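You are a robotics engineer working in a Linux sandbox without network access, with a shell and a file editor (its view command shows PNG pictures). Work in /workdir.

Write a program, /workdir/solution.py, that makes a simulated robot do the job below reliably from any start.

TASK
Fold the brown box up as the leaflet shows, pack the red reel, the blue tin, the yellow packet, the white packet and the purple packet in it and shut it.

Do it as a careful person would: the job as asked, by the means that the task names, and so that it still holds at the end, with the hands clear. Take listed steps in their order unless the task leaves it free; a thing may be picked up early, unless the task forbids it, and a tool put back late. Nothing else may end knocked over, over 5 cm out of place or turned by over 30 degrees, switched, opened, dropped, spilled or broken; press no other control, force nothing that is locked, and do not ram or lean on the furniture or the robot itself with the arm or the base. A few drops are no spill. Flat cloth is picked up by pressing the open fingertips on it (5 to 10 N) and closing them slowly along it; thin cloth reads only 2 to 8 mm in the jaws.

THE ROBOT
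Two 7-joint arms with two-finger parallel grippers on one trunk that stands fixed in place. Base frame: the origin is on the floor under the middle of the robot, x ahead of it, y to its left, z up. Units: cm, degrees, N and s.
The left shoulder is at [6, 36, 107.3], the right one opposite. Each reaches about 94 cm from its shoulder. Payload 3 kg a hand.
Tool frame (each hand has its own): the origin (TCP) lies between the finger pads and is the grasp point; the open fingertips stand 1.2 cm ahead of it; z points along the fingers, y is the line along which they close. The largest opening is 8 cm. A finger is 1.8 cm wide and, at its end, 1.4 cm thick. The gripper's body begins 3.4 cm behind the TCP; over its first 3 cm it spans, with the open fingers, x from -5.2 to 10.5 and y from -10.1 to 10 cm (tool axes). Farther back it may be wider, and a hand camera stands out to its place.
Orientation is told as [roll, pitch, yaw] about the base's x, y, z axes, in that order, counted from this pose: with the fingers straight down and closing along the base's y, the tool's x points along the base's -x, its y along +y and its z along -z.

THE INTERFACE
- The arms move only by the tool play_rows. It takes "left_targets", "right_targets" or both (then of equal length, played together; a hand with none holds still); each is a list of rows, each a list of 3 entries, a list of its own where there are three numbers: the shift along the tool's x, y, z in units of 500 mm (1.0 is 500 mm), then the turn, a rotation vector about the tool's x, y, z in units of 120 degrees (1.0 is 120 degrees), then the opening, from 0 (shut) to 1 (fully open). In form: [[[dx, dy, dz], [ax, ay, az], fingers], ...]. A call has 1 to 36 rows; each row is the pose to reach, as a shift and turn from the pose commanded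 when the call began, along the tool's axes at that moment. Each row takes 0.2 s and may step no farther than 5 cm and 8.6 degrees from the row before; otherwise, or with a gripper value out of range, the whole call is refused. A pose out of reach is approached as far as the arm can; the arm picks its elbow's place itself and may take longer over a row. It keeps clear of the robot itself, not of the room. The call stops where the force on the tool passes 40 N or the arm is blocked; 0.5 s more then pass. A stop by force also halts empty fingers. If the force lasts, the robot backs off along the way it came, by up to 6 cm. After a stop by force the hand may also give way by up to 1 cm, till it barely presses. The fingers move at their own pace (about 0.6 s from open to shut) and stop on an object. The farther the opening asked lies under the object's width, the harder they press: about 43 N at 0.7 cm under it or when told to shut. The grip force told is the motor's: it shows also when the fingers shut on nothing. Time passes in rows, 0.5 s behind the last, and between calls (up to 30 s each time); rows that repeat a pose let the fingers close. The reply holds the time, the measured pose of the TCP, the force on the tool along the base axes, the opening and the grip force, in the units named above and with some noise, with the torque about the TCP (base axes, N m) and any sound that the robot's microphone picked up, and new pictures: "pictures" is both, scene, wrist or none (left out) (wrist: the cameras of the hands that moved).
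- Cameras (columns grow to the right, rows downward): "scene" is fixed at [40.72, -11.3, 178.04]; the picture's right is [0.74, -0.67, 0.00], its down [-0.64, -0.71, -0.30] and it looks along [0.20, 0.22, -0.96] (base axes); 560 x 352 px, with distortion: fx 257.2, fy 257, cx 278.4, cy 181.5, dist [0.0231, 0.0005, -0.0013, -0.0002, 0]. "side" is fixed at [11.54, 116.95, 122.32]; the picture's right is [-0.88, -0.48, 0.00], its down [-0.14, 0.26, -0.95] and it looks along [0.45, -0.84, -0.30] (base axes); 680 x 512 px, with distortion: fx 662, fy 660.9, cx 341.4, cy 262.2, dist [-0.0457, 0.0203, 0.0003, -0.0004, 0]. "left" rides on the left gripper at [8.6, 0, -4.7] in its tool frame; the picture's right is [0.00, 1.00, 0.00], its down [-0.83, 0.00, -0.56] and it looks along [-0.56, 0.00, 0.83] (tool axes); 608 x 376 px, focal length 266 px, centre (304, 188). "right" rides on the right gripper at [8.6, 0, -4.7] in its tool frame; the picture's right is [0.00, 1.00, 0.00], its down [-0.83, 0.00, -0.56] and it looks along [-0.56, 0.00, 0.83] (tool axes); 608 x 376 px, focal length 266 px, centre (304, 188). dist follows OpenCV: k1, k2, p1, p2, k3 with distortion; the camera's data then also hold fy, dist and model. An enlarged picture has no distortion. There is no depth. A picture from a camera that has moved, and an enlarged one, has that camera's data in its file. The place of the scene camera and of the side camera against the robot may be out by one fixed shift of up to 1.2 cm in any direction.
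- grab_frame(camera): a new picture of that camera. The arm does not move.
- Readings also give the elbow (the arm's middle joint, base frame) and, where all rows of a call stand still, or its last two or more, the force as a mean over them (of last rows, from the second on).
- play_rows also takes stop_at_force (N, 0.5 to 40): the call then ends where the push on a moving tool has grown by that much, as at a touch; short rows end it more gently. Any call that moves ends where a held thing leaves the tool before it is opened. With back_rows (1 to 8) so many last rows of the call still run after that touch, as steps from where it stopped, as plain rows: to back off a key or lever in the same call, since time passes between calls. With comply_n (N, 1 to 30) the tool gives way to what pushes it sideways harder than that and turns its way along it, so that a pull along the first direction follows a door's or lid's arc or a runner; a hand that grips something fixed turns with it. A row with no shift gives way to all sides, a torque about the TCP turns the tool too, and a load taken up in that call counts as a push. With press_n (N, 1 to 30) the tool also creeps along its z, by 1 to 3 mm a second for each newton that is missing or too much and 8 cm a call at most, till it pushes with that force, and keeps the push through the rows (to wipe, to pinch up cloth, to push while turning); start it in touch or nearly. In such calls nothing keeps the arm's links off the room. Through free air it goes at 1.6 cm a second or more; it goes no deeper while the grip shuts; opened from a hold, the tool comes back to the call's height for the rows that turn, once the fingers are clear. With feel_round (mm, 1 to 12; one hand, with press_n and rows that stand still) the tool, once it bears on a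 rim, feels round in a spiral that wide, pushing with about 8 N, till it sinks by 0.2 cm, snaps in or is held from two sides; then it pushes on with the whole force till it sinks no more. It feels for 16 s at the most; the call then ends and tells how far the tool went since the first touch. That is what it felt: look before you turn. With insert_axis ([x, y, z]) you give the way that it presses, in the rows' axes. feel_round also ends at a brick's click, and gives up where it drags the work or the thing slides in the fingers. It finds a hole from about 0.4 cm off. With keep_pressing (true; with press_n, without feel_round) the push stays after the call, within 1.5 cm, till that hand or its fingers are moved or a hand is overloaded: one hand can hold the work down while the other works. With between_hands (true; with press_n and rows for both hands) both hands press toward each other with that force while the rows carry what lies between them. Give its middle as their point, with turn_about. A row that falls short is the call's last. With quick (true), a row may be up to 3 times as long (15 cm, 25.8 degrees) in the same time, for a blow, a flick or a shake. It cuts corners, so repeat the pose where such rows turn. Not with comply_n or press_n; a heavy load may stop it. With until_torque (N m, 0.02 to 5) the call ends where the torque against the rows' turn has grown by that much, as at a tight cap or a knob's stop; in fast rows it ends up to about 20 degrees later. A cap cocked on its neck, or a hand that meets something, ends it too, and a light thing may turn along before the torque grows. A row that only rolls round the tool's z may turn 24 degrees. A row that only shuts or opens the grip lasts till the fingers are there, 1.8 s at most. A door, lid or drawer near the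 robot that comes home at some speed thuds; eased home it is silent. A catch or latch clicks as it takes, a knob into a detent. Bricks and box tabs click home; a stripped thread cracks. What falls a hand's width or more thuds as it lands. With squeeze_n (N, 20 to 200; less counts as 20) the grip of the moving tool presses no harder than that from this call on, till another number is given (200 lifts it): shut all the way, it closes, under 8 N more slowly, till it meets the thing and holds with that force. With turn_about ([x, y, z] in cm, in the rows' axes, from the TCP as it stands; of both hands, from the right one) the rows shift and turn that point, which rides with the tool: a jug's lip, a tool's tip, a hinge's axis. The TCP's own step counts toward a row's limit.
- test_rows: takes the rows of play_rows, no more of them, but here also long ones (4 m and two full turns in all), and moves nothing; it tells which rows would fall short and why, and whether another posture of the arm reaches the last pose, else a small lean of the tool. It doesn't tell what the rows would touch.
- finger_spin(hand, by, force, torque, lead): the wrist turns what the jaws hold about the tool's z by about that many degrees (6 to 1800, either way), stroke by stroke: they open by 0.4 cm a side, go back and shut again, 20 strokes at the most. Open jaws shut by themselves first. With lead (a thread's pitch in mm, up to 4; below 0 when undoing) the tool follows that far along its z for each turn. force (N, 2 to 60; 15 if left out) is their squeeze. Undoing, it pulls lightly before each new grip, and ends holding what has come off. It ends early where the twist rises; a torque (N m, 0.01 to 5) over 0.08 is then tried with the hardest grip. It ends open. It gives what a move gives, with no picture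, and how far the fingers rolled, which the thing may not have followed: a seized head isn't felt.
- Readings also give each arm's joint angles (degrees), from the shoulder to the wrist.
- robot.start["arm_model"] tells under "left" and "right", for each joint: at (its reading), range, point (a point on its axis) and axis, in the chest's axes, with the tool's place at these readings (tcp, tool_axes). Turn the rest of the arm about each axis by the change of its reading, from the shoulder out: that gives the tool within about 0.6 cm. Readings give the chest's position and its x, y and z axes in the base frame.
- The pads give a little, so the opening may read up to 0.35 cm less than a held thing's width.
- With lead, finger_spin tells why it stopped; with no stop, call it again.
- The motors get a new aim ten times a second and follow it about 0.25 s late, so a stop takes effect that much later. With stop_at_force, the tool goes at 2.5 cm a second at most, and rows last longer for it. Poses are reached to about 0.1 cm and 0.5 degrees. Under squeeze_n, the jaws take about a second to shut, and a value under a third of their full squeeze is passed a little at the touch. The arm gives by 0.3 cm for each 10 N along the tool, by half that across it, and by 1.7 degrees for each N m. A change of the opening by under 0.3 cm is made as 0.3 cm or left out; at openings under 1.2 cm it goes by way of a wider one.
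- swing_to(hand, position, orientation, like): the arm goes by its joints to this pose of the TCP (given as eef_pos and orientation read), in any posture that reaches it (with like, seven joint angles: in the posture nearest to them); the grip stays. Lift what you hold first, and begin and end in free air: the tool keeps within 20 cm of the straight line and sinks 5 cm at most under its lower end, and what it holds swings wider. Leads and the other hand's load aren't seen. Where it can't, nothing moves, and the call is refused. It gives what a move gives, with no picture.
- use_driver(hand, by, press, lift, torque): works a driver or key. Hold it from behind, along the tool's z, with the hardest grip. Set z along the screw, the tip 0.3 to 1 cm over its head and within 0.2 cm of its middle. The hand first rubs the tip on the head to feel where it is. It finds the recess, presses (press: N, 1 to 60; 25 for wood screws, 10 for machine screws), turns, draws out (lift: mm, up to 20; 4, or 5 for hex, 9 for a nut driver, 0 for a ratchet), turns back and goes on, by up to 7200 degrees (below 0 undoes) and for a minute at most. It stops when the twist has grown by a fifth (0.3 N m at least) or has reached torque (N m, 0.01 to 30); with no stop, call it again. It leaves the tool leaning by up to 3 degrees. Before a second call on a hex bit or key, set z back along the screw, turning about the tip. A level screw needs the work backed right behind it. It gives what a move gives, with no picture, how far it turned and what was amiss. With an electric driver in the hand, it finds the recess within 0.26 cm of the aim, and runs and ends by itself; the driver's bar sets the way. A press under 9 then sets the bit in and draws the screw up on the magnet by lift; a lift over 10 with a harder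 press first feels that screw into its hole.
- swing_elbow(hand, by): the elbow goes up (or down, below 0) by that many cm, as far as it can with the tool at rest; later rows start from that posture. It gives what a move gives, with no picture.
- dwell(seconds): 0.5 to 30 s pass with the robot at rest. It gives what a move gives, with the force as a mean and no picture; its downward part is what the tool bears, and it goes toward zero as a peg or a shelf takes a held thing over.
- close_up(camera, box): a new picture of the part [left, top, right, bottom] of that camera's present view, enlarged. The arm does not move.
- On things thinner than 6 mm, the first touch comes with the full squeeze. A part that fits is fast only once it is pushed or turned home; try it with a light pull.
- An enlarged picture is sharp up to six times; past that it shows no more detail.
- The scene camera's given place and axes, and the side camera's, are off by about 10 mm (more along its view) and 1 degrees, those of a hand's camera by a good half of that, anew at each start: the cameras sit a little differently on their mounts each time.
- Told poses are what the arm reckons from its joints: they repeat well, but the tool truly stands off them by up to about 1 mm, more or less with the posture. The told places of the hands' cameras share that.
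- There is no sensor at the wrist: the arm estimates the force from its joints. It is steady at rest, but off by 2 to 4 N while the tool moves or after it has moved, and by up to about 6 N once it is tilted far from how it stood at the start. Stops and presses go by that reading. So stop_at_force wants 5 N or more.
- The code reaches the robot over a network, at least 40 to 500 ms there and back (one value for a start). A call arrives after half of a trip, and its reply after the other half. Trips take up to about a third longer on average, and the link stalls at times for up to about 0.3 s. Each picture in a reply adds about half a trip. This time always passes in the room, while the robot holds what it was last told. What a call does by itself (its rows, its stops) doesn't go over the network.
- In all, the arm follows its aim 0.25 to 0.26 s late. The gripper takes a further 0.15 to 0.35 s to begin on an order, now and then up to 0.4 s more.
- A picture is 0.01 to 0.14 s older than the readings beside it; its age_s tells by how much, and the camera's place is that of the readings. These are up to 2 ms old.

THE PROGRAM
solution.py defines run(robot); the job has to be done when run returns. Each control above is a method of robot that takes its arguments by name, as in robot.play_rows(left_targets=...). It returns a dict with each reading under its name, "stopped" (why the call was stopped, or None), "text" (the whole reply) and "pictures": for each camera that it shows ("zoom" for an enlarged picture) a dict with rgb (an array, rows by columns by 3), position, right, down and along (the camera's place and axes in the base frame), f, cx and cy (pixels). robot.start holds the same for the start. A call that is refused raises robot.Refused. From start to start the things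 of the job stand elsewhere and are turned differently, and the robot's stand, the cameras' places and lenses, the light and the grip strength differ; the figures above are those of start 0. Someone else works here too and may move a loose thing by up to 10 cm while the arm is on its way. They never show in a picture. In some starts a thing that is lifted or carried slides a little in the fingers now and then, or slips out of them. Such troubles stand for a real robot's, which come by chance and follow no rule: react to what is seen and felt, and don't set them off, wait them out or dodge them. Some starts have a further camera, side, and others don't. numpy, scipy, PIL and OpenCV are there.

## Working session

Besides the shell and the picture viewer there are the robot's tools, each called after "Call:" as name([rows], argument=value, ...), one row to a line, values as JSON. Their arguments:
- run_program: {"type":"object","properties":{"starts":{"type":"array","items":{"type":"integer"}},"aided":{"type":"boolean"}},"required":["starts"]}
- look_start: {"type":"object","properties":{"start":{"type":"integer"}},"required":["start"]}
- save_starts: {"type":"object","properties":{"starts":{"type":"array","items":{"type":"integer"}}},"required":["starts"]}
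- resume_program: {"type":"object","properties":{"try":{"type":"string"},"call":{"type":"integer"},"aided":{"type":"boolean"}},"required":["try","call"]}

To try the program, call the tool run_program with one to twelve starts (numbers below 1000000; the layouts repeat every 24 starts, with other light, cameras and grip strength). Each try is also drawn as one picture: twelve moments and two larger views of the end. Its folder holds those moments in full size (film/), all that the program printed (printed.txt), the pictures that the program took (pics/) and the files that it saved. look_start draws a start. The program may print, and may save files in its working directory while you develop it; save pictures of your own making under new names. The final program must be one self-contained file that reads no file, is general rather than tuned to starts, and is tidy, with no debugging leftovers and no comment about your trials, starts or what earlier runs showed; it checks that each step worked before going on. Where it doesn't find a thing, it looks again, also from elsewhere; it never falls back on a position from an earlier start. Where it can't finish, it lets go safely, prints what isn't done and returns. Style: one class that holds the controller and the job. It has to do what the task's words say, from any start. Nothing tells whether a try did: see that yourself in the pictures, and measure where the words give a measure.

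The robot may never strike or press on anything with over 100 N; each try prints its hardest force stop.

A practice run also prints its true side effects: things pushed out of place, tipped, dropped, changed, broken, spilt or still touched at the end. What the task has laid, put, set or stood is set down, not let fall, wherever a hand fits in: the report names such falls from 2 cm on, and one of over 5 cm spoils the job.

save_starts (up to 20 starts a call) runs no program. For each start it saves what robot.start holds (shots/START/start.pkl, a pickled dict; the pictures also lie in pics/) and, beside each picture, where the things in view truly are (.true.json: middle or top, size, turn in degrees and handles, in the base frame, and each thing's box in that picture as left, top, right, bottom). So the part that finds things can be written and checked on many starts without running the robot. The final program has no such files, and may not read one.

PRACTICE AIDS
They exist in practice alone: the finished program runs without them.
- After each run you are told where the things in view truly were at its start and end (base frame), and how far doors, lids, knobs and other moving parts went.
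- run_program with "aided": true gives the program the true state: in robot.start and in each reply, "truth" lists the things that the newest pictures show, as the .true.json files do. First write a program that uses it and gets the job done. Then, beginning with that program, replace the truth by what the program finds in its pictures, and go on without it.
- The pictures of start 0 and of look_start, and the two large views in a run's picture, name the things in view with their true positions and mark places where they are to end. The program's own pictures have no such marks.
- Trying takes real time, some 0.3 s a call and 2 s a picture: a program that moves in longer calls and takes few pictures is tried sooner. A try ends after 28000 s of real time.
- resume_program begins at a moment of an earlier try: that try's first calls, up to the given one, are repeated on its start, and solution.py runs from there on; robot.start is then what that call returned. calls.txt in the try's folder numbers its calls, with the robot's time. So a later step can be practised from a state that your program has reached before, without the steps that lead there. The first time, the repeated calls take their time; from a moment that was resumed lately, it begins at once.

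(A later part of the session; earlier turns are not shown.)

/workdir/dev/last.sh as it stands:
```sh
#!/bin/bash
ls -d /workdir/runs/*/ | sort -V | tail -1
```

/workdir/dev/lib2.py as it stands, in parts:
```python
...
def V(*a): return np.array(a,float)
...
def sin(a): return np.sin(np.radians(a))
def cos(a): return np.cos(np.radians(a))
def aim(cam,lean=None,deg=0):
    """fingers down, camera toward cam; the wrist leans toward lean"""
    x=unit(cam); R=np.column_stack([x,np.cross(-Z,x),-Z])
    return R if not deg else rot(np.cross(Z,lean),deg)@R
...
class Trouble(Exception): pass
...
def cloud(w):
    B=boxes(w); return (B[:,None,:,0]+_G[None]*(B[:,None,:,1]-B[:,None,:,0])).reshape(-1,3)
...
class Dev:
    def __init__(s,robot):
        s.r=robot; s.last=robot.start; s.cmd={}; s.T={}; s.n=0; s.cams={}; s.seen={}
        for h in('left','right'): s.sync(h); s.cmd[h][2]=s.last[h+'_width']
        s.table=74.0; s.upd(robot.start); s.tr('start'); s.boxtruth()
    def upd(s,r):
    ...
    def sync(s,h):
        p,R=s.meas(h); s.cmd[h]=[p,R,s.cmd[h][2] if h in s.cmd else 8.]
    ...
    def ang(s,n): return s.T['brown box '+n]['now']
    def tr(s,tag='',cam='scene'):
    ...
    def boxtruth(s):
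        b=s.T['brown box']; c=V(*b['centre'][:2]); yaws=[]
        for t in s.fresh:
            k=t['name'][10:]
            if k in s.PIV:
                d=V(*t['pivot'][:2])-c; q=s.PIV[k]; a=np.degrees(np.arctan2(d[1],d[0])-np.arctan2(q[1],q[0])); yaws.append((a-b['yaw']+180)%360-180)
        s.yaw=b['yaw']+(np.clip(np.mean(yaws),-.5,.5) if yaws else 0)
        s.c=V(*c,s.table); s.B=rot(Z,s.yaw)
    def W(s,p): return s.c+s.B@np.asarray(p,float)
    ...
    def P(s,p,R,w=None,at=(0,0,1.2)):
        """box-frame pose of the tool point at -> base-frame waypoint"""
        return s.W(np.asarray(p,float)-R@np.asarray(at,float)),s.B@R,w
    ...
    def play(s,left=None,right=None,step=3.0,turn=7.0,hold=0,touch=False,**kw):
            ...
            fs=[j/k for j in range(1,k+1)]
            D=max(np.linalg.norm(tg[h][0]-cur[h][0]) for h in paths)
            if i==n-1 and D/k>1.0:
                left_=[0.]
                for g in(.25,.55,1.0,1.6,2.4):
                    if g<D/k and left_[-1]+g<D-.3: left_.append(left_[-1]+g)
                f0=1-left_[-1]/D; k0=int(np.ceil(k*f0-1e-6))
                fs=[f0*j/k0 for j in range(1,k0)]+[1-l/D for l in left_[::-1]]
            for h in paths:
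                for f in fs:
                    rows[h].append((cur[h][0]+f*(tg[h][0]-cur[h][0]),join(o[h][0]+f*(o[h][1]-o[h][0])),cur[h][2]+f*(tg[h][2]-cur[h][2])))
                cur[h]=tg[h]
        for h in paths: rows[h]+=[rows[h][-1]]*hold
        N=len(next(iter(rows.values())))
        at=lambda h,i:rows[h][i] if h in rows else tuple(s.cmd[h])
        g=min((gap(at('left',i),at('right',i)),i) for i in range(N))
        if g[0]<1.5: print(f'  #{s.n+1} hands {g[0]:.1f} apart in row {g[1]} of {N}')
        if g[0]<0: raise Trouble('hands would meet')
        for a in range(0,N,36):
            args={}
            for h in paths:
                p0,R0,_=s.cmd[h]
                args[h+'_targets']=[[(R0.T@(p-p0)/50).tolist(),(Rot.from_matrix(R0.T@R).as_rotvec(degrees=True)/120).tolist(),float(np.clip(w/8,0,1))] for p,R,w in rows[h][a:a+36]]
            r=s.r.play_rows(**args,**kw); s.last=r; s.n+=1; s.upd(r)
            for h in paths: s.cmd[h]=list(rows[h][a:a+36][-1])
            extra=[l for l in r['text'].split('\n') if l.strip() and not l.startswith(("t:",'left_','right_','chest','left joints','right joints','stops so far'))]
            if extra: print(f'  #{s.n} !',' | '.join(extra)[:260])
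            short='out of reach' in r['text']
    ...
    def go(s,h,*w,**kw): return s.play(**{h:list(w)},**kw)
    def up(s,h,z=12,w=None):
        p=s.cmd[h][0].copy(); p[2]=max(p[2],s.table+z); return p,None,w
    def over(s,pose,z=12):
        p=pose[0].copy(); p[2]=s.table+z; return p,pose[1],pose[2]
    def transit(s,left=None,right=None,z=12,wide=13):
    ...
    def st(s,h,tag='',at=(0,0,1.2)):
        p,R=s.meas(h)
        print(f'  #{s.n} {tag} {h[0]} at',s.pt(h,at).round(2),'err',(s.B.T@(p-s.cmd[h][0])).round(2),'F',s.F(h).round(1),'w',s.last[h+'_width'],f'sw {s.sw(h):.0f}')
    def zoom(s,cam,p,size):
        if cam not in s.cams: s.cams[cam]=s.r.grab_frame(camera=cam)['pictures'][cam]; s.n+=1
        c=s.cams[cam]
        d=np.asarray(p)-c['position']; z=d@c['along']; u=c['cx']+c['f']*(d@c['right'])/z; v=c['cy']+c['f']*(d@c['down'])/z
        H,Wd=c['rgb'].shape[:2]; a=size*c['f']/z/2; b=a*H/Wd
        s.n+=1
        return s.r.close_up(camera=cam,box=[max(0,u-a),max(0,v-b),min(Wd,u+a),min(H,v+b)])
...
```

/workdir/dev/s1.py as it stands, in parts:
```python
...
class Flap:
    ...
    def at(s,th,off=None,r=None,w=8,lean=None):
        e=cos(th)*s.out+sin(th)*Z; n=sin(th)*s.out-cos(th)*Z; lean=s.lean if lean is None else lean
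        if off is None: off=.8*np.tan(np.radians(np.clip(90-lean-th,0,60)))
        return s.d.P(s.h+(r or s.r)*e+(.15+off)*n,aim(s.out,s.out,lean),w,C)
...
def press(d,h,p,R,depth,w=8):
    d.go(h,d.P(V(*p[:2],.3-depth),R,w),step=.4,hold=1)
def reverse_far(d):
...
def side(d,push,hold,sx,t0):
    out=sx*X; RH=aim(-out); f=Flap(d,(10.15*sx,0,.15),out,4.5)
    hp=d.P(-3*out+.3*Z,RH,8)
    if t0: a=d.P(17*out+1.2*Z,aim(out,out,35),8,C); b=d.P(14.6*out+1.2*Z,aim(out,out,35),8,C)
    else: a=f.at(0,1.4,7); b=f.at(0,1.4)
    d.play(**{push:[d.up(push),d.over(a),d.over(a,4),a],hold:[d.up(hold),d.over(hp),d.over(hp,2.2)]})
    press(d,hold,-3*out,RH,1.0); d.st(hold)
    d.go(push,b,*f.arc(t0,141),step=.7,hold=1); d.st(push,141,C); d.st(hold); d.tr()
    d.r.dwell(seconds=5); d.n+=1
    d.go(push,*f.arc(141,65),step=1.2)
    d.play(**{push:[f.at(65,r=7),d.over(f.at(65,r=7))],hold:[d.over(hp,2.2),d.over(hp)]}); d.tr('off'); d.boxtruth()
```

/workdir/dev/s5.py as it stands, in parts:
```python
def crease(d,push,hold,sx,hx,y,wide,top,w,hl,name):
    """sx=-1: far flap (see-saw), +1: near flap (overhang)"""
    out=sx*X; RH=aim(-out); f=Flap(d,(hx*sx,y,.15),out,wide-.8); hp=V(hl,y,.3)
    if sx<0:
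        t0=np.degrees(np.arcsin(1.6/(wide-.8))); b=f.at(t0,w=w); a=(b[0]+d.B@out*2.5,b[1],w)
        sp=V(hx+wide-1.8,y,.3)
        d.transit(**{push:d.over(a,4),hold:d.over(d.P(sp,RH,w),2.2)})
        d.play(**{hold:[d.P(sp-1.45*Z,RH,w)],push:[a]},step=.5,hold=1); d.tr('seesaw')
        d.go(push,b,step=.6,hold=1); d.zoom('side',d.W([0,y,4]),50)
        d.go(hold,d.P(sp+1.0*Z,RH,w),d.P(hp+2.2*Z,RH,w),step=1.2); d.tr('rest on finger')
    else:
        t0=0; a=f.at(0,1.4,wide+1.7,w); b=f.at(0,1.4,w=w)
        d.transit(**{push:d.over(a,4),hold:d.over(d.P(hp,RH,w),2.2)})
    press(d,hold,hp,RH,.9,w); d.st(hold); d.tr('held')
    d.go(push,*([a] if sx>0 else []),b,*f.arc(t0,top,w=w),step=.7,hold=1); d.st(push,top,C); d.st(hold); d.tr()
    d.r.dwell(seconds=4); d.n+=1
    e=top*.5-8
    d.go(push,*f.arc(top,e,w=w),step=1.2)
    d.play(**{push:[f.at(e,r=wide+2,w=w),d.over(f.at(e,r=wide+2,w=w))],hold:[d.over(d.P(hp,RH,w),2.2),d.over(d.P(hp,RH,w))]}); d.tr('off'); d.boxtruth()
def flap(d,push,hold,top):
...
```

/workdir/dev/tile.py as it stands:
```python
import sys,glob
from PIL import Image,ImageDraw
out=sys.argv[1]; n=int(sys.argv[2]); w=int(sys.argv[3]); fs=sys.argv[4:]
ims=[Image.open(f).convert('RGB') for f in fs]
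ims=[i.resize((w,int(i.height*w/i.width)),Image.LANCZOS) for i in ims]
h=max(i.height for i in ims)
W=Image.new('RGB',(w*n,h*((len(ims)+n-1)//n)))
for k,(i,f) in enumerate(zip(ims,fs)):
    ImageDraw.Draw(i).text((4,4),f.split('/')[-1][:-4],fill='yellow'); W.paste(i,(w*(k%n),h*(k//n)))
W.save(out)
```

```bash
cd /workdir && L=$(sh dev/last.sh); cat $L/log.txt; ls $L/pics $L/film; cat $L/printed.txt | head -30
```

```text
#1 start: [51.0, 5.4, 74.1] 179.0 0 lBaEa=83 lLiWi=58 lSi=88 LiFl=72 rBaEa=82 rLiWi=63 rSi=88
  #3 elbow left [  6.2  14.5  19.1 136.7  -9.5  29.9  32.5] -> [-41.  34.  65. 133. -49.  42.  59.] got [-39.0, 31.2, 62.6, 133.8, -45.7, 40.1, 57.3] sw 27 in 2.1s None
  #5 ! heard: click, click
  #7  l at [ 0.07 -8.39  1.94] err [ 0.07 -0.07 -0.06] F [0.5 0.3 1. ] w 0.94 sw 29
#9 : [51.0, 5.4, 74.4] 180.0 1 FrWa=90 InWa=92 Li=12 WaTo=89
  #10 up r at [ 7.28  4.17 20.49] err [-0.02  0.05  0.03] F [0.5 1.  0.4] w 0.0 sw 29
#11 : [51.0, 5.4, 74.2] 180.0 0 BaWa=4 FrWa=90
#18 back rests: [51.0, 5.4, 74.1] 180.0 0 WaTo=86
  #20 elbow left [-64.8  66.8  71.9 138.3 -62.1  30.5 -39.5] -> [-48.  33.  65. 143.  17.  15. -95.] got [-48.4, 34.0, 65.6, 143.2, 14.7, 15.1, -93.7] sw 31 in 2.6s None
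  #22 hold l at [-0.03 -8.55  5.6 ] err [-0.03 -0.05  0.6 ] F [ 3.4  1.5 20.2] w 4.94 sw 34
  #24 elbow right [-100.2   63.4   96.1  142.2  -41.1   55.4 -151.7] -> [-109.   30.  104.  145.    1.   44. -183.] got [-107.1, 33.7, 102.1, 144.9, -3.7, 44.2, -179.5] sw 34 in 1.7s None
  #25 ! stopped in row 9 (right hand): the force on the tool passed its limit at 148 N (the readings are from after the stop); the commanded pose is now the measured one
TROUBLE blocked
  #25  l at [-0.03 -7.79  6.17] err [-0.03 -0.03  0.65] F [0.9 1.8 7.3] w 4.94 sw 34
  #25  r at [ 0.1  37.54  2.71] err [0. 0. 0.] F [0.6 0.3 2.8] w 7.92 sw 34
#26 trouble: [51.1, 5.5, 74.1] 180.0 0 Li=18
/workdir/runs/036_start18//film:
00_316s.png
01_334s.png
02_354s.png
03_372s.png
04_394s.png
05_399s.png
06_399s.png
07_420s.png
08_426s.png
09_440s.png
10_457s.png
11_458s.png

/workdir/runs/036_start18//pics:
290_scene.json
290_scene.png
291_scene.json
291_scene.png
299_scene.json
299_scene.png
301_scene.json
301_scene.png
302_side.json
302_side.png
303_zoom.json
303_zoom.png
308_scene.json
308_scene.png
316_scene.json
316_scene.png
317_zoom.json
317_zoom.png
```

View /workdir/start0/pics/000_scene.png

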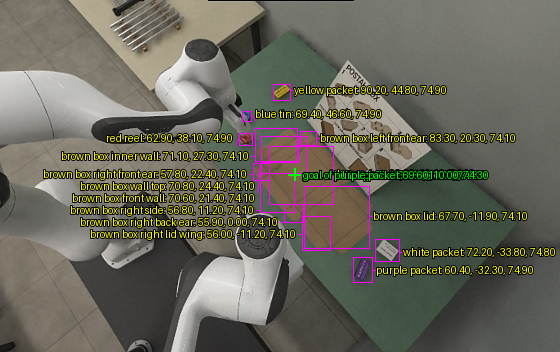

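View /workdir/start0/pics/000_side.png

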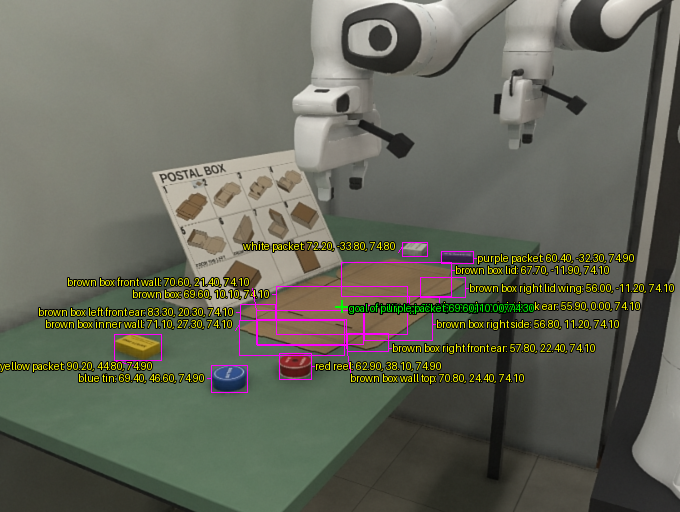

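```bash
cd /workdir && L=$(sh dev/last.sh); python3 dev/tile.py /tmp/a.png 2 680 $L/pics/302_side.png $L/pics/303_zoom.png $L/film/02_354s.png $L/film/04_394s.png; ls runs; ls runs/034_start18/pics | tail -20
```

```text
003_start0
004_start0
005_start0
006_start0
007_start0
008_start0
009_start0
010_start0
011_start0
012_start18
013_start18
014_start18
015_start18
016_start18
017_start18
018_start18
019_start18
020_start18
021_start18
022_start18
023_start18
024_start18
025_start18
026_start18
027_start18
028_start18
029_start18
030_start18
031_start18
032_start18
033_start18
034_start18
035_start18
036_start18
251_scene.json
251_scene.png
253_scene.json
253_scene.png
255_scene.json
255_scene.png
259_scene.json
259_scene.png
264_scene.json
264_scene.png
266_scene.json
266_scene.png
270_scene.json
270_scene.png
277_scene.json
277_scene.png
281_scene.json
281_scene.png
282_zoom.json
282_zoom.png
```

View /tmp/a.png

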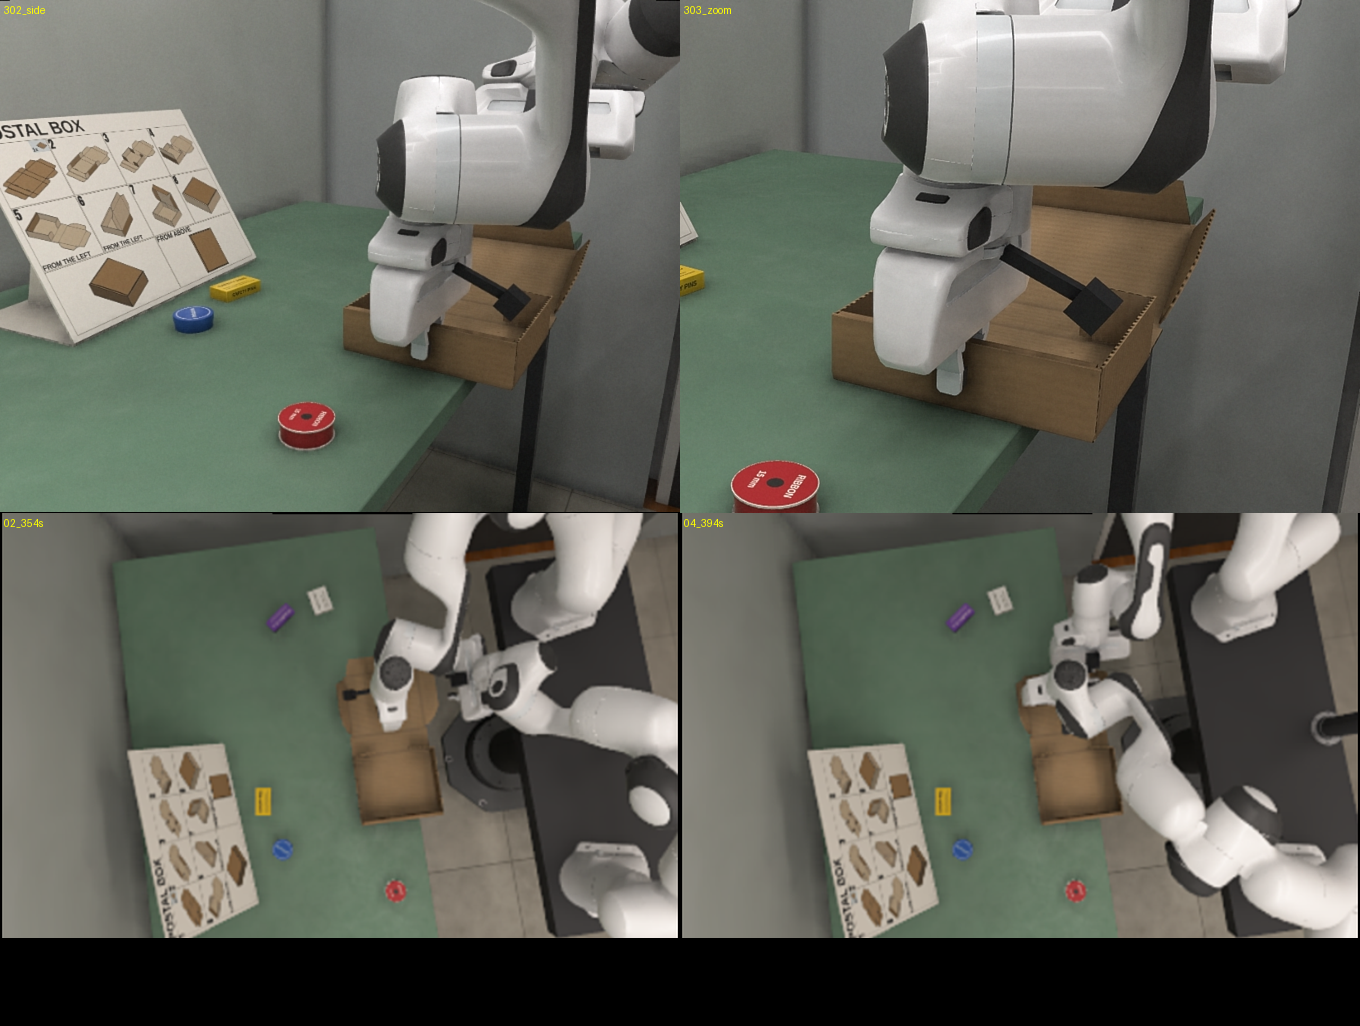

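```bash
cd /workdir && python3 - <<'E'
s=open('dev/lib2.py').read()
s=s.replace("""        for a in range(0,N,36):
            args={}""","""        for h in paths:
            for p,R,w in rows[h]:
                c=cloud(w)[:8*len(_G)]@R.T+p; c=c[c[:,0]>s.edge-.3]
                if len(c) and c[:,2].min()<s.table-.3: raise Trouble(f'{h} body would meet the table {c[:,2].min():.1f}')
        for a in range(0,N,36):
            args={}""")
s=s.replace("s.table=74.0;","s.table=74.0; s.edge=45.5;")
open('dev/lib2.py','w').write(s)
s=open('dev/s1.py').read()
s=s.replace("lean=s.lean if lean is None else lean\n","lean=min(s.lean,178-th) if lean is None else lean\n")
open('dev/s1.py','w').write(s)
s=open('dev/s5.py').read()
s=s.replace("d.r.dwell(seconds=4)","d.r.dwell(seconds=5)")
open('dev/s5.py','w').write(s)
E
cat > dev/s6.py <<'E'
def dirn(a): return cos(a)*Y+sin(a)*Z
def back(d,push='right',hold='left'):
    R0=aim(X); h=V(7.3,8.65,.15)
    def E(th,u,r=21.5):
        R=aim(Y,Y,35); return d.P(h+r*dirn(th)+.15*dirn(th-90)+u*R[:,2],R,0,C)
    def K(th,r,lean=35): return d.P(h+r*dirn(th)+.15*dirn(th-90),aim(Y,Y,lean),0,C)
    a=E(0,1.6,24.3)
    d.transit(**{push:d.over(a,4),hold:d.P((0,-8.32,7),R0,3)})
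    d.go(hold,d.P((0,-8.32,2),R0,3),step=.8); d.go(hold,(None,None,0),hold=4); d.st(hold)
    d.go(push,a,E(0,1.6,21.7),E(3,2.4),E(8,3.5),E(15,3.5),step=.8,hold=1); d.tr(15)
    d.go(push,*[E(v,3.5) for v in(22,30)],step=1.2,hold=1); d.tr(30); d.zoom('side',d.W([0,12,8]),55)
    d.go(push,*[E(v,3.5) for v in(38,46,54)],*[K(v,17.5) for v in(62,70)],step=1.5,hold=1); d.tr(70); d.zoom('side',d.W([0,5,10]),55)
    d.go(push,K(78,17),K(86,16),K(90,12,40),K(90,8,40),K(90,4.7,40),K(93,4.7,40),step=1.2,hold=1); d.st(push,'up',C); d.tr(93); d.zoom('side',d.W([0,5,10]),55)
    d.r.dwell(seconds=5); d.n+=1
    p=d.cmd[push][0]; d.go(push,(p+d.B@V(0,5,0),None,None),(p+d.B@V(0,14,3),None,None),step=1.5); d.go(hold,(None,None,4),hold=3); d.sync(hold)
    d.play([d.up('left')]); d.tr('back rests'); d.boxtruth()
def shut(d,push='right',hold='left'):
    t=-Y; RH=aim(t,t,35)
    def Lid(t1,lam,s,off=0):
        p=V(0,8.65,.15)+5.3*dirn(t1)+s*dirn(t1+lam)+(.15+off)*dirn(t1+lam-90)
        return d.P(p,aim(Y,Y,np.clip(176-t1-lam,0,35)),6,C)
    def H(y,z): return d.P((0,y,z),RH,5,(.9,0,1.2))
    def Hc(y,z): return d.P((0,y,z),RH,5,C)
    d.transit(**{hold:H(-8.5,7)}); d.go(hold,H(-8.5,5.1),step=.4,hold=1); d.st(hold,'hold',(.9,0,1.2))
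    d.go(push,Lid(30,0,8),Lid(35,0,5),*[Lid(v,0,5) for v in range(40,91,10)],Lid(90,10,5),Lid(90,20,5),step=1.2,hold=1); d.tr(20)
    d.go(push,Lid(90,30,5),Lid(90,42,4.5),step=1,hold=1); d.st(push); d.tr(42); d.zoom('side',d.W([0,0,9]),40)
    d.go(hold,H(-8.5,6.2),H(-12,7),Hc(-9.5,4.6),Hc(-8.8,4.6),step=.8)
    d.go(push,Lid(90,55,4.5),Lid(90,68,4.5),step=.5,hold=1); d.st(push); d.tr(68); d.zoom('side',d.W([0,0,7]),35)
    d.go(hold,Hc(-11,5),Hc(-11,8.6),Hc(-7,8.6),step=.6,hold=1); d.st(hold); d.tr('flap')
    d.play(**{hold:[Hc(-7.4,7.2)],push:[Lid(90,79,4.5)]},step=.3,hold=1); d.tr(79); d.zoom('side',d.W([0,0,7]),35)
    d.go(hold,Hc(-11,9),step=.6)
    d.go(push,Lid(90,84,5),Lid(90,90,5.5),Lid(90,90,6,-.4),step=.3,hold=2); d.st(push); d.tr(90)
    d.go(hold,H(-6,9),H(-6,5.0),step=.5,hold=2); d.st(hold); d.tr('home'); d.r.dwell(seconds=6); d.n+=1
    d.play([d.up('left',14)],[d.up('right',16)],step=1); d.tr('off'); d.zoom('side',d.W([0,0,7]),35)
    d.r.dwell(seconds=30); d.n+=1; d.tr('30 s')
E
cat > dev/e18.py <<'E'
def main(d):
    R0=aim(X); hold='left'
    d.transit(**{hold:d.P((0,-8.32,7),R0,3)})
    d.go(hold,d.P((0,-8.32,1.8),R0,3),d.P((0,-8.25,-.1),R0,3),step=.4,hold=2); d.go(hold,d.P((0,-8.32,7),R0,3),step=.8)
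    crease(d,'right','left',-1,9.7,23.8,4.5,157,4,-1,'left lid wing')
    crease(d,'left','right',1,9.7,23.8,4.5,157,4,0,'right lid wing')
    flap(d,'right','left',135)
    back(d); shut(d)
E
cat dev/lib2.py dev/s1.py dev/s5.py dev/s6.py dev/e18.py > solution.py
```

```text
(no output)
```

Call:
resume_program(try="034_start18", call=200, aided=true)

```text
start 18: the program ran to its end; ended at 347 s after 19 calls; force stops 0; side effects: parcel lid is still touched; parcel left dust is still touched; picture: runs/037_start18/film.png
truly, at the start (base frame, cm): brown box middle [62.7, -2.3, 74.1], turned 174.0 degrees; red reel middle [55.1, 31.9, 74.9], turned 101.0 degrees; brown box inside top [62.7, -2.5, 74.3], turned 174.0 degrees; blue tin middle [82.2, 17.5, 74.9], turned 138.0 degrees; yellow packet middle [85.5, 4.7, 74.9], turned -98.0 degrees; white packet middle [63.6, -46.1, 74.8], turned -78.0 degrees; purple packet middle [74.8, -43.0, 74.9], turned 38.0 degrees; brown box lid middle [60.4, -24.3, 74.1], turned to 0.0 degrees (shut 90.0, open 0.0); brown box inner wall middle [64.5, 14.8, 74.1], turned to -0.0 degrees (shut 90.0, open 0.0); brown box wall top middle [64.2, 11.9, 74.1], turned to -0.0 degrees (shut 90.0, open 0.0); brown box front wall middle [63.8, 9.0, 74.1], turned to -0.0 degrees (shut 90.0, open 0.0); brown box lid flap middle [59.3, -34.6, 74.1], turned to 0.0 degrees (shut 90.0, open 0.0); brown box right front ear middle [51.1, 10.2, 74.1], turned to -0.0 degrees (shut 90.0, open 0.0); brown box back wall middle [61.5, -13.6, 74.1], turned to -0.0 degrees (shut 90.0, open 0.0); brown box right lid wing middle [48.7, -23.5, 74.1], turned to 0.0 degrees (shut 90.0, open 0.0); brown box left lid wing middle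 [72.1, -25.9, 74.1], turned to 0.0 degrees (shut 90.0, open 0.0)
truly, at the end (base frame, cm): brown box middle [51.0, 5.4, 74.2], turned 180.0 degrees; red reel middle [55.1, 31.9, 74.9], turned 101.0 degrees; brown box inside top [51.0, 5.2, 74.3], turned 180.0 degrees; blue tin middle [82.2, 17.5, 74.9], turned 138.0 degrees; yellow packet middle [85.5, 4.7, 74.9], turned -98.0 degrees; white packet middle [63.6, -46.1, 74.8], turned -78.0 degrees; purple packet middle [74.8, -43.0, 74.9], turned 38.0 degrees; brown box lid middle [50.9, -16.8, 74.1], turned to 0.0 degrees (shut 90.0, open 0.0); brown box left lid wing middle [62.5, -17.1, 74.9], turned to 20.1 degrees (shut 90.0, open 0.0); brown box lid flap middle [50.8, -27.1, 74.2], turned to 0.3 degrees (shut 90.0, open 0.0); brown box back wall middle [50.9, -6.0, 74.1], turned to 0.1 degrees (shut 90.0, open 0.0); brown box right lid wing middle [39.1, -17.1, 74.1], turned to 0.0 degrees (shut 90.0, open 0.0); brown box left back ear middle [58.2, -3.4, 76.8], turned to 82.9 degrees (shut 90.0, open 0.0); brown box right back ear middle [43.7, -3.3, 76.8], turned to 82.5 degrees (shut 90.0, open 0.0); brown box left side middle [61.2, 5.3, 76.8], turned to 89.2 degrees (shut 90.0, open 0.0); brown box right side middle [40.8, 5.4, 76.8], turned to 89.2 degrees (shut 90.0, open 0.0)
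truly, parts that move: brown box lid turns from 90 (shut) to 0 (open) degrees: 0 at the start, -1 to 0 on the way, 0 at the end; brown box inner wall turns from 90 (shut) to 0 (open) degrees: -0 at the start, -0 to 107.8 on the way, 90.7 at the end; brown box wall top turns from 90 (shut) to 0 (open) degrees: -0 at the start, -0 to 88.5 on the way, 88.5 at the end; brown box front wall turns from 90 (shut) to 0 (open) degrees: -0 at the start, -0 to 90.5 on the way, 89.5 at the end; brown box lid flap turns from 90 (shut) to 0 (open) degrees: 0 at the start, 0 to 0.3 on the way, 0.3 at the end; brown box right front ear turns from 90 (shut) to 0 (open) degrees: -0 at the start, -0 to -0 on the way, -0 at the end; brown box back wall turns from 90 (shut) to 0 (open) degrees: -0 at the start, -0 to 0.9 on the way, 0.1 at the end; brown box right lid wing turns from 90 (shut) to 0 (open) degrees: 0 at the start, 0 to 0 on the way, 0 at the end
```

```bash
cd /workdir && L=$(sh dev/last.sh); grep -v elbow $L/log.txt; ls $L/pics | grep zoom.png
```

```text
#1 start: [51.2, 5.5, 74.1] -180.0 0 FrWa=90 InWa=108 lSi=88 Li=-1 rSi=88 WaTo=71
  #5 ! heard: click, click
#10 seesaw: [50.9, 5.5, 75.4] -180.0 15 lBaEa=83 lLiWi=1 rBaEa=82
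#15 rest on finger: [50.9, 5.5, 74.6] 180.0 5 
  #16  l at [-1.09 23.88  0.33] err [-0.08  0.08  0.93] F [ 4.2 -6.1 20.5] w 4.03 sw 39
#17 held: [51.0, 5.4, 74.2] 180.0 0 lLiWi=20 Li=0
  #18 hands -0.8 apart in row 18 of 20
TROUBLE hands would meet
  #17  l at [-1.09 23.88  0.33] err [-0.08  0.08  0.93] F [ 4.2 -6.1 20.5] w 4.03 sw 39
  #17  r at [-14.    23.79   0.68] err [ 0.04 -0.01 -0.02] F [-1.6  1.3 -4.5] w 4.1 sw 44
#18 trouble: [51.0, 5.4, 74.2] 180.0 0 
259_zoom.png
265_zoom.png
```

```bash
cd /workdir && sed -i "s/157,4,-1,/157,4,2,/; s/157,4,0,/157,4,-2,/" dev/e18.py && cat dev/lib2.py dev/s1.py dev/s5.py dev/s6.py dev/e18.py > solution.py
```

```text
(no output)
```

Call:
resume_program(try="034_start18", call=200, aided=true)

```text
start 18: the program ran to its end; ended at 352 s after 20 calls; force stops 0; side effects: parcel lid is still touched; parcel left dust is still touched; picture: runs/038_start18/film.png
truly, at the start (base frame, cm): brown box middle [62.7, -2.3, 74.1], turned 174.0 degrees; red reel middle [55.1, 31.9, 74.9], turned 101.0 degrees; brown box inside top [62.7, -2.5, 74.3], turned 174.0 degrees; blue tin middle [82.2, 17.5, 74.9], turned 138.0 degrees; yellow packet middle [85.5, 4.7, 74.9], turned -98.0 degrees; white packet middle [63.6, -46.1, 74.8], turned -78.0 degrees; purple packet middle [74.8, -43.0, 74.9], turned 38.0 degrees; brown box lid middle [60.4, -24.3, 74.1], turned to 0.0 degrees (shut 90.0, open 0.0); brown box inner wall middle [64.5, 14.8, 74.1], turned to -0.0 degrees (shut 90.0, open 0.0); brown box wall top middle [64.2, 11.9, 74.1], turned to -0.0 degrees (shut 90.0, open 0.0); brown box front wall middle [63.8, 9.0, 74.1], turned to -0.0 degrees (shut 90.0, open 0.0); brown box lid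 flap middle [59.3, -34.6, 74.1], turned to 0.0 degrees (shut 90.0, open 0.0); brown box right front ear middle [51.1, 10.2, 74.1], turned to -0.0 degrees (shut 90.0, open 0.0); brown box back wall middle [61.5, -13.6, 74.1], turned to -0.0 degrees (shut 90.0, open 0.0); brown box right lid wing middle [48.7, -23.5, 74.1], turned to 0.0 degrees (shut 90.0, open 0.0); brown box left lid wing middle [72.1, -25.9, 74.1], turned to 0.0 degrees (shut 90.0, open 0.0)
truly, at the end (base frame, cm): brown box middle [50.9, 5.4, 74.2], turned 180.0 degrees; red reel middle [55.1, 31.9, 74.9], turned 101.0 degrees; brown box inside top [50.9, 5.2, 74.3], turned 180.0 degrees; blue tin middle [82.2, 17.5, 74.9], turned 138.0 degrees; yellow packet middle [85.5, 4.7, 74.9], turned -98.0 degrees; white packet middle [63.6, -46.1, 74.8], turned -78.0 degrees; purple packet middle [74.8, -43.0, 74.9], turned 38.0 degrees; brown box left lid wing middle [58.9, -17.1, 75.3], turned to 144.9 degrees (shut 90.0, open 0.0); brown box lid middle [50.9, -16.8, 74.1], turned to 0.0 degrees (shut 90.0, open 0.0); brown box lid flap middle [50.9, -27.1, 74.2], turned to 0.1 degrees (shut 90.0, open 0.0); brown box right lid wing middle [39.1, -17.1, 74.1], turned to 0.0 degrees (shut 90.0, open 0.0); brown box back wall middle [50.9, -6.0, 74.1], turned to 0.0 degrees (shut 90.0, open 0.0); brown box left back ear middle [58.2, -3.3, 76.8], turned to 82.9 degrees (shut 90.0, open 0.0); brown box right back ear middle [43.6, -3.3, 76.8], turned to 82.5 degrees (shut 90.0, open 0.0); brown box left side middle [61.1, 5.3, 76.8], turned to 89.2 degrees (shut 90.0, open 0.0); brown box right side middle [40.7, 5.4, 76.8], turned to 89.2 degrees (shut 90.0, open 0.0)
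truly, parts that move: brown box lid turns from 90 (shut) to 0 (open) degrees: 0 at the start, -1 to 0 on the way, 0 at the end; brown box inner wall turns from 90 (shut) to 0 (open) degrees: -0 at the start, -0 to 107.8 on the way, 90.8 at the end; brown box wall top turns from 90 (shut) to 0 (open) degrees: -0 at the start, -0 to 88.4 on the way, 88.4 at the end; brown box front wall turns from 90 (shut) to 0 (open) degrees: -0 at the start, -0 to 90.5 on the way, 89.5 at the end; brown box lid flap turns from 90 (shut) to 0 (open) degrees: 0 at the start, 0 to 0.1 on the way, 0.1 at the end; brown box right front ear turns from 90 (shut) to 0 (open) degrees: -0 at the start, -0 to -0 on the way, -0 at the end; brown box back wall turns from 90 (shut) to 0 (open) degrees: -0 at the start, -0 to 0.9 on the way, 0 at the end; brown box right lid wing turns from 90 (shut) to 0 (open) degrees: 0 at the start, 0 to 0 on the way, 0 at the end
```

```bash
cd /workdir && L=$(sh dev/last.sh); grep -v elbow $L/log.txt; ls $L/pics | grep zoom.png
```

```text
#1 start: [51.2, 5.5, 74.1] -180.0 0 FrWa=90 InWa=108 lSi=88 Li=-1 rSi=88 WaTo=71
  #5 ! heard: click, click
#10 seesaw: [50.9, 5.4, 75.3] -180.0 13 lBaEa=83 lLiWi=1 rBaEa=82
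#15 rest on finger: [50.9, 5.4, 74.6] 180.0 5 
  #16  l at [ 1.89 23.98  0.41] err [-0.1   0.18  1.01] F [ 4.4 -4.3 20.7] w 4.03 sw 38
#17 held: [50.9, 5.4, 74.3] 180.0 2 lLiWi=14 Li=0
  #18 hands 1.2 apart in row 18 of 20
  #18 ! right hand out of reach, approached as far as the arm can: row 19 (row 19: the arm would meet the other arm; short by 0.2 cm and 4.0 degrees)
TROUBLE blocked
  #18  l at [ 1.83 23.97  0.34] err [-0.16  0.17  0.94] F [ 2.  -2.9 17.1] w 4.03 sw 38
  #18  r at [-7.45 23.73  1.84] err [0. 0. 0.] F [-3.7  0.1  1.4] w 4.13 sw -2
#19 trouble: [50.9, 5.4, 74.2] 180.0 0 lLiWi=145
259_zoom.png
266_zoom.png
```

```bash
cd /workdir && python3 - <<'E'
s=open('dev/s1.py').read()
s=s.replace("lean=min(s.lean,178-th) if lean is None else lean\n","lean=s.lean if lean is None else lean\n        if th>180-lean: return s.d.P(s.h+((r or s.r)-1.8+min(1,(th-180+lean)/12))*e+.15*n,aim(s.out,s.out,lean),w,(.9,0,1.2))\n")
s=s.replace("""    d.go(h,d.P(V(*p[:2],.3-depth),R,w),step=.4,hold=1)""","""    d.go(h,d.P(V(*p[:2],.3-depth+.9*abs(R[2,0])),R,w),step=.4,hold=1)""")
open('dev/s1.py','w').write(s)
s=open('dev/s5.py').read()
s=s.replace("out=sx*X; RH=aim(-out);","out=sx*X; RH=aim(-out,-out,12);").replace("d.P(sp-1.45*Z,RH,w)","d.P(sp-1.25*Z,RH,w)")
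open('dev/s5.py','w').write(s)
E
sed -i "s/157,4,2,/157,4,0,/; s/157,4,-2,/157,4,-1,/" dev/e18.py && cat dev/lib2.py dev/s1.py dev/s5.py dev/s6.py dev/e18.py > solution.py
```

```text
(no output)
```

Call:
resume_program(try="034_start18", call=200, aided=true)

```text
start 18: the program ran to its end; ended at 443 s after 62 calls; force stops 1, the hardest at 43 N; side effects: parcel front is still touched; parcel inner is still touched; parcel lid is still touched; picture: runs/039_start18/film.png
truly, at the start (base frame, cm): brown box middle [62.7, -2.3, 74.1], turned 174.0 degrees; red reel middle [55.1, 31.9, 74.9], turned 101.0 degrees; brown box inside top [62.7, -2.5, 74.3], turned 174.0 degrees; blue tin middle [82.2, 17.5, 74.9], turned 138.0 degrees; yellow packet middle [85.5, 4.7, 74.9], turned -98.0 degrees; white packet middle [63.6, -46.1, 74.8], turned -78.0 degrees; purple packet middle [74.8, -43.0, 74.9], turned 38.0 degrees; brown box lid middle [60.4, -24.3, 74.1], turned to 0.0 degrees (shut 90.0, open 0.0); brown box inner wall middle [64.5, 14.8, 74.1], turned to -0.0 degrees (shut 90.0, open 0.0); brown box wall top middle [64.2, 11.9, 74.1], turned to -0.0 degrees (shut 90.0, open 0.0); brown box front wall middle [63.8, 9.0, 74.1], turned to -0.0 degrees (shut 90.0, open 0.0); brown box lid flap middle [59.3, -34.6, 74.1], turned to 0.0 degrees (shut 90.0, open 0.0); brown box right front ear middle [51.1, 10.2, 74.1], turned to -0.0 degrees (shut 90.0, open 0.0); brown box back wall middle [61.5, -13.6, 74.1], turned to -0.0 degrees (shut 90.0, open 0.0); brown box right lid wing middle [48.7, -23.5, 74.1], turned to 0.0 degrees (shut 90.0, open 0.0); brown box left lid wing middle [72.1, -25.9, 74.1], turned to 0.0 degrees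 (shut 90.0, open 0.0)
truly, at the end (base frame, cm): brown box middle [51.3, 7.2, 74.2], turned 176.0 degrees; red reel middle [55.1, 31.9, 74.9], turned 101.0 degrees; brown box inside top [51.2, 7.0, 74.3], turned 176.0 degrees; blue tin middle [82.2, 17.5, 74.9], turned 138.0 degrees; yellow packet middle [85.5, 4.7, 74.9], turned -98.0 degrees; white packet middle [63.6, -46.1, 74.8], turned -78.0 degrees; purple packet middle [74.8, -43.0, 74.9], turned 38.0 degrees; brown box inner wall middle [51.8, 15.1, 76.9], turned to 93.3 degrees (shut 90.0, open 0.0); brown box front wall middle [51.8, 15.8, 76.8], turned to 90.5 degrees (shut 90.0, open 0.0); brown box wall top middle [51.8, 15.4, 79.5], turned to 87.2 degrees (shut 90.0, open 0.0); brown box right lid wing middle [40.9, -1.4, 83.4], turned to 87.6 degrees (shut 90.0, open 0.0); brown box right back ear middle [43.5, -0.7, 76.8], turned to 89.5 degrees (shut 90.0, open 0.0); brown box lid middle [50.5, -4.1, 83.7], turned to 87.8 degrees (shut 90.0, open 0.0); brown box back wall middle [50.5, -4.0, 75.0], turned to 19.1 degrees (shut 90.0, open 0.0); brown box left side middle [61.4, 6.5, 76.8], turned to 89.1 degrees (shut 90.0, open 0.0); brown box right side middle [41.1, 7.8, 76.8], turned to 89.1 degrees (shut 90.0, open 0.0)
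truly, parts that move: brown box lid turns from 90 (shut) to 0 (open) degrees: 0 at the start, -1 to 87.8 on the way, 87.8 at the end; brown box inner wall turns from 90 (shut) to 0 (open) degrees: -0 at the start, -0 to 107.8 on the way, 93.3 at the end; brown box wall top turns from 90 (shut) to 0 (open) degrees: -0 at the start, -0 to 88.4 on the way, 87.2 at the end; brown box front wall turns from 90 (shut) to 0 (open) degrees: -0 at the start, -0 to 90.5 on the way, 90.5 at the end; brown box lid flap turns from 90 (shut) to 0 (open) degrees: 0 at the start, 0 to 136.2 on the way, 32.3 at the end; brown box right front ear turns from 90 (shut) to 0 (open) degrees: -0 at the start, -0 to -0 on the way, -0 at the end; brown box back wall turns from 90 (shut) to 0 (open) degrees: -0 at the start, -0 to 19.1 on the way, 19.1 at the end; brown box right lid wing turns from 90 (shut) to 0 (open) degrees: 0 at the start, -0.1 to 149.8 on the way, 87.6 at the end
```

```bash
cd /workdir && L=$(sh dev/last.sh); grep -v elbow $L/log.txt; ls $L/pics | grep zoom.png
```

```text
#1 start: [51.2, 5.5, 74.1] -180.0 0 FrWa=90 InWa=108 lSi=88 Li=-1 rSi=88 WaTo=71
  #5 ! heard: click, click
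#10 seesaw: [51.0, 5.5, 75.0] -180.0 10 lBaEa=83 lLiWi=1 rBaEa=82
#15 rest on finger: [51.0, 5.5, 74.5] 180.0 4 BaWa=1
  #16  l at [-0.09 23.92  0.57] err [-0.09  0.12  0.98] F [ 3.1 -6.1 18.5] w 4.03 sw 36
#17 held: [51.0, 5.4, 74.3] 179.0 1 lLiWi=14 Li=0
  #18 157 r at [-5.81 23.76  2.67] err [-0.19 -0.03  0.23] F [-5.  -0.6  0.4] w 4.13 sw 45
  #18  l at [-0.11 23.92  0.51] err [-0.11  0.12  0.92] F [ 2.6 -4.5 16.8] w 4.03 sw 36
#19 : [51.0, 5.4, 74.2] 179.0 0 lLiWi=146
#23 off: [51.0, 5.4, 74.1] 179.0 0 lLiWi=85
  #27  r at [-0.95 23.8   0.43] err [ 0.06 -0.    0.85] F [ 8.6  3.4 25.5] w 4.13 sw 37
#28 held: [51.0, 5.4, 74.2] 179.0 0 BaWa=-0
  #29 157 l at [ 5.85 23.9   2.69] err [0.23 0.1  0.24] F [7.2 0.3 2.7] w 4.01 sw -28
  #29  r at [-1.16 23.76  0.44] err [-0.15 -0.04  0.86] F [ 3.   1.2 22.9] w 4.13 sw 37
#30 : [51.2, 5.5, 74.2] 179.0 0 rLiWi=150
#34 off: [51.2, 5.5, 74.1] 179.0 0 rLiWi=88
  #39  l at [-1.12 23.61  0.33] err [-0.11  0.11  0.93] F [ 3.9 -5.1 21.1] w 7.82 sw 31
  #40 hands 0.1 apart in row 30 of 32
  #40 135 r at [ 7.33 27.76  2.97] err [0.03 0.05 0.07] F [1.1 3.9 0.6] w 0.0 sw 39
  #40  l at [-1.14 23.62  0.33] err [-0.13  0.12  0.93] F [ 3.4 -4.3 20.8] w 7.82 sw 31
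#41 : [51.2, 5.3, 74.2] 179.0 0 LiFl=136
  #43 hands 0.3 apart in row 0 of 10
#45 off: [51.2, 5.4, 74.1] 179.0 0 LiFl=79
  #51  l at [-0.04 -8.36  1.96] err [-0.04 -0.04 -0.04] F [0.5 1.2 2.7] w 0.94 sw 30
#53 15: [51.4, 6.2, 74.2] 179.0 0 InWa=93 Li=10 LiFl=68 WaTo=88
#55 30: [51.4, 6.0, 74.2] 179.0 0 Li=35 LiFl=47
#58 70: [51.2, 5.4, 74.2] 179.0 0 Li=71 LiFl=32
  #60 ! stopped in row 18 (right hand): the force on the tool passed its limit at 43 N (the readings are from after the stop); the commanded pose is now the measured one
TROUBLE blocked
  #60  l at [ -0.55 -10.12   1.95] err [-0.55 -1.79 -0.05] F [-0.8 -7.5  0.8] w 0.96 sw 29
  #60  r at [ 7.04 11.17  5.38] err [0. 0. 0.] F [0.5 9.7 1.8] w 0.0 sw 41
#61 trouble: [51.3, 7.2, 74.2] 176.0 0 BaWa=19 Li=88 rBaEa=90
259_zoom.png
292_zoom.png
302_zoom.png
305_zoom.png
308_zoom.png
```

```bash
cd /workdir; L=$(sh dev/last.sh); python3 dev/tile.py /tmp/a.png 3 520 $L/pics/302_zoom.png $L/pics/305_zoom.png $L/pics/308_zoom.png; sed -n 243,248p $L/calls.txt | cut -c1-150
```

```text
243 414.7 s play_rows
244 416.9 s play_rows
245 417.0 s grab_frame
246 417.1 s close_up
247 420.8 s play_rows
248 422.5 s swing_to
```

View /tmp/a.png

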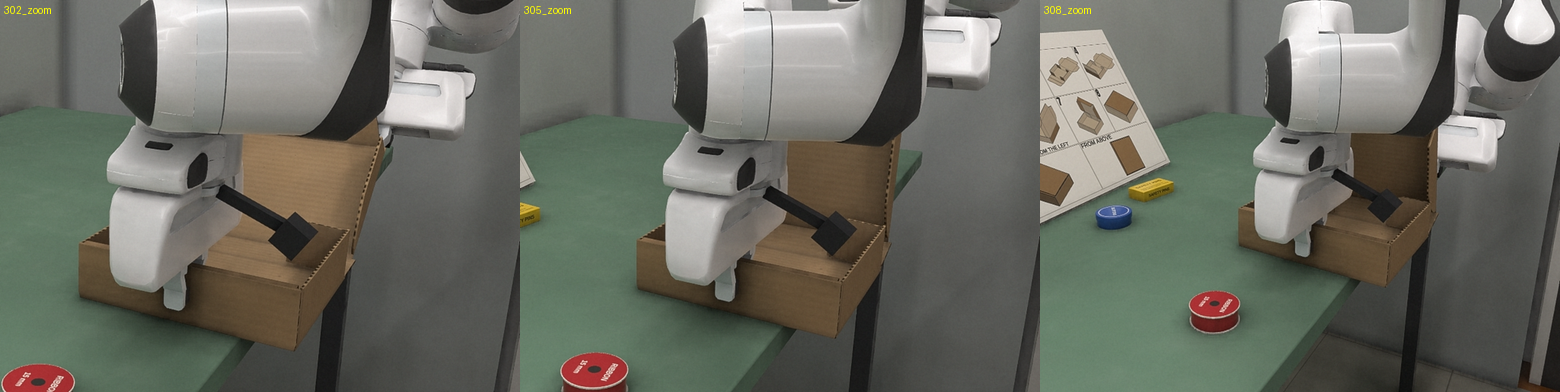

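```bash
cd /workdir && python3 - <<'E'
s=open('dev/s6.py').read()
s=s.replace("d.go(push,a,E(0,1.6,21.7),E(3,2.4),E(8,3.5),E(15,3.5),step=.8,hold=1)","d.go(push,a,E(0,1.6,22.1),E(3,1.3),E(8,1.5),E(15,1.8),step=.8,hold=1)")
s=s.replace("*[E(v,3.5) for v in(22,30)]","*[E(v,1.2+v*.04) for v in(22,30)]").replace("*[E(v,3.5) for v in(38,46,54)]","*[E(v,1.2+v*.04) for v in(38,46,54)]")
s=s.replace("d.tr(30); d.zoom('side',d.W([0,12,8]),55)","d.tr(30)\n    if d.ang('lid')>25: raise Trouble('lid bends')")
open('dev/s6.py','w').write(s)
E
cat > dev/e19.py <<'E'
def main(d):
    push,hold='right','left'; t=Y; RH=aim(-Y,-Y,35)
    def H(y,z): return d.P((0,y,z),RH,5,(.9,0,1.2))
    d.transit(**{hold:H(-8.5,7),push:d.P((-7,11,9),aim(t),4.5)}); d.go(hold,H(-8.5,5.1),step=.4,hold=1)
    for sx in(-1,1):
        out=sx*X; m=-out; R=aim(t); k=np.sign(R[:,1]@m); h=10.15*out+8.31*t+.15*Z
        def E(f,w=4.5,r=3.4,up=3.5,off=0):
            th=1.18*np.clip((100-f)/20,0,1)
            return d.P(h+up*Z+r*(cos(f)*t+sin(f)*m)+(.15+off)*(sin(f)*t-cos(f)*m),R,w,(-.9,k*(w/2+th),1.2))
        def pinch(f): return E(f,3.4*sin(f)+.15*abs(cos(f))+.15)
        a=E(80,3.6,off=.9); d.go(push,d.over(a,9),a,step=1.5)
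        d.go(push,E(90,4),E(102),step=.8)
        for f in(112,128,144): d.go(push,pinch(f),step=.4,hold=1)
        d.go(push,pinch(160),step=.3,hold=3); d.st(push,'pinch'); d.tr()
        d.r.dwell(seconds=5); d.n+=1
        d.go(push,pinch(140),pinch(112),step=.4,hold=1); d.go(push,E(102),E(88,4),d.over(E(88,4),9),step=1.2); d.tr('ear')
    d.go(hold,H(-8.5,8)); d.play([d.up('left')],[d.up('right')]); d.tr(); d.boxtruth()
    back(d); shut(d)
E
cat dev/lib2.py dev/s1.py dev/s5.py dev/s6.py dev/e19.py > solution.py
```

```text
(no output)
```

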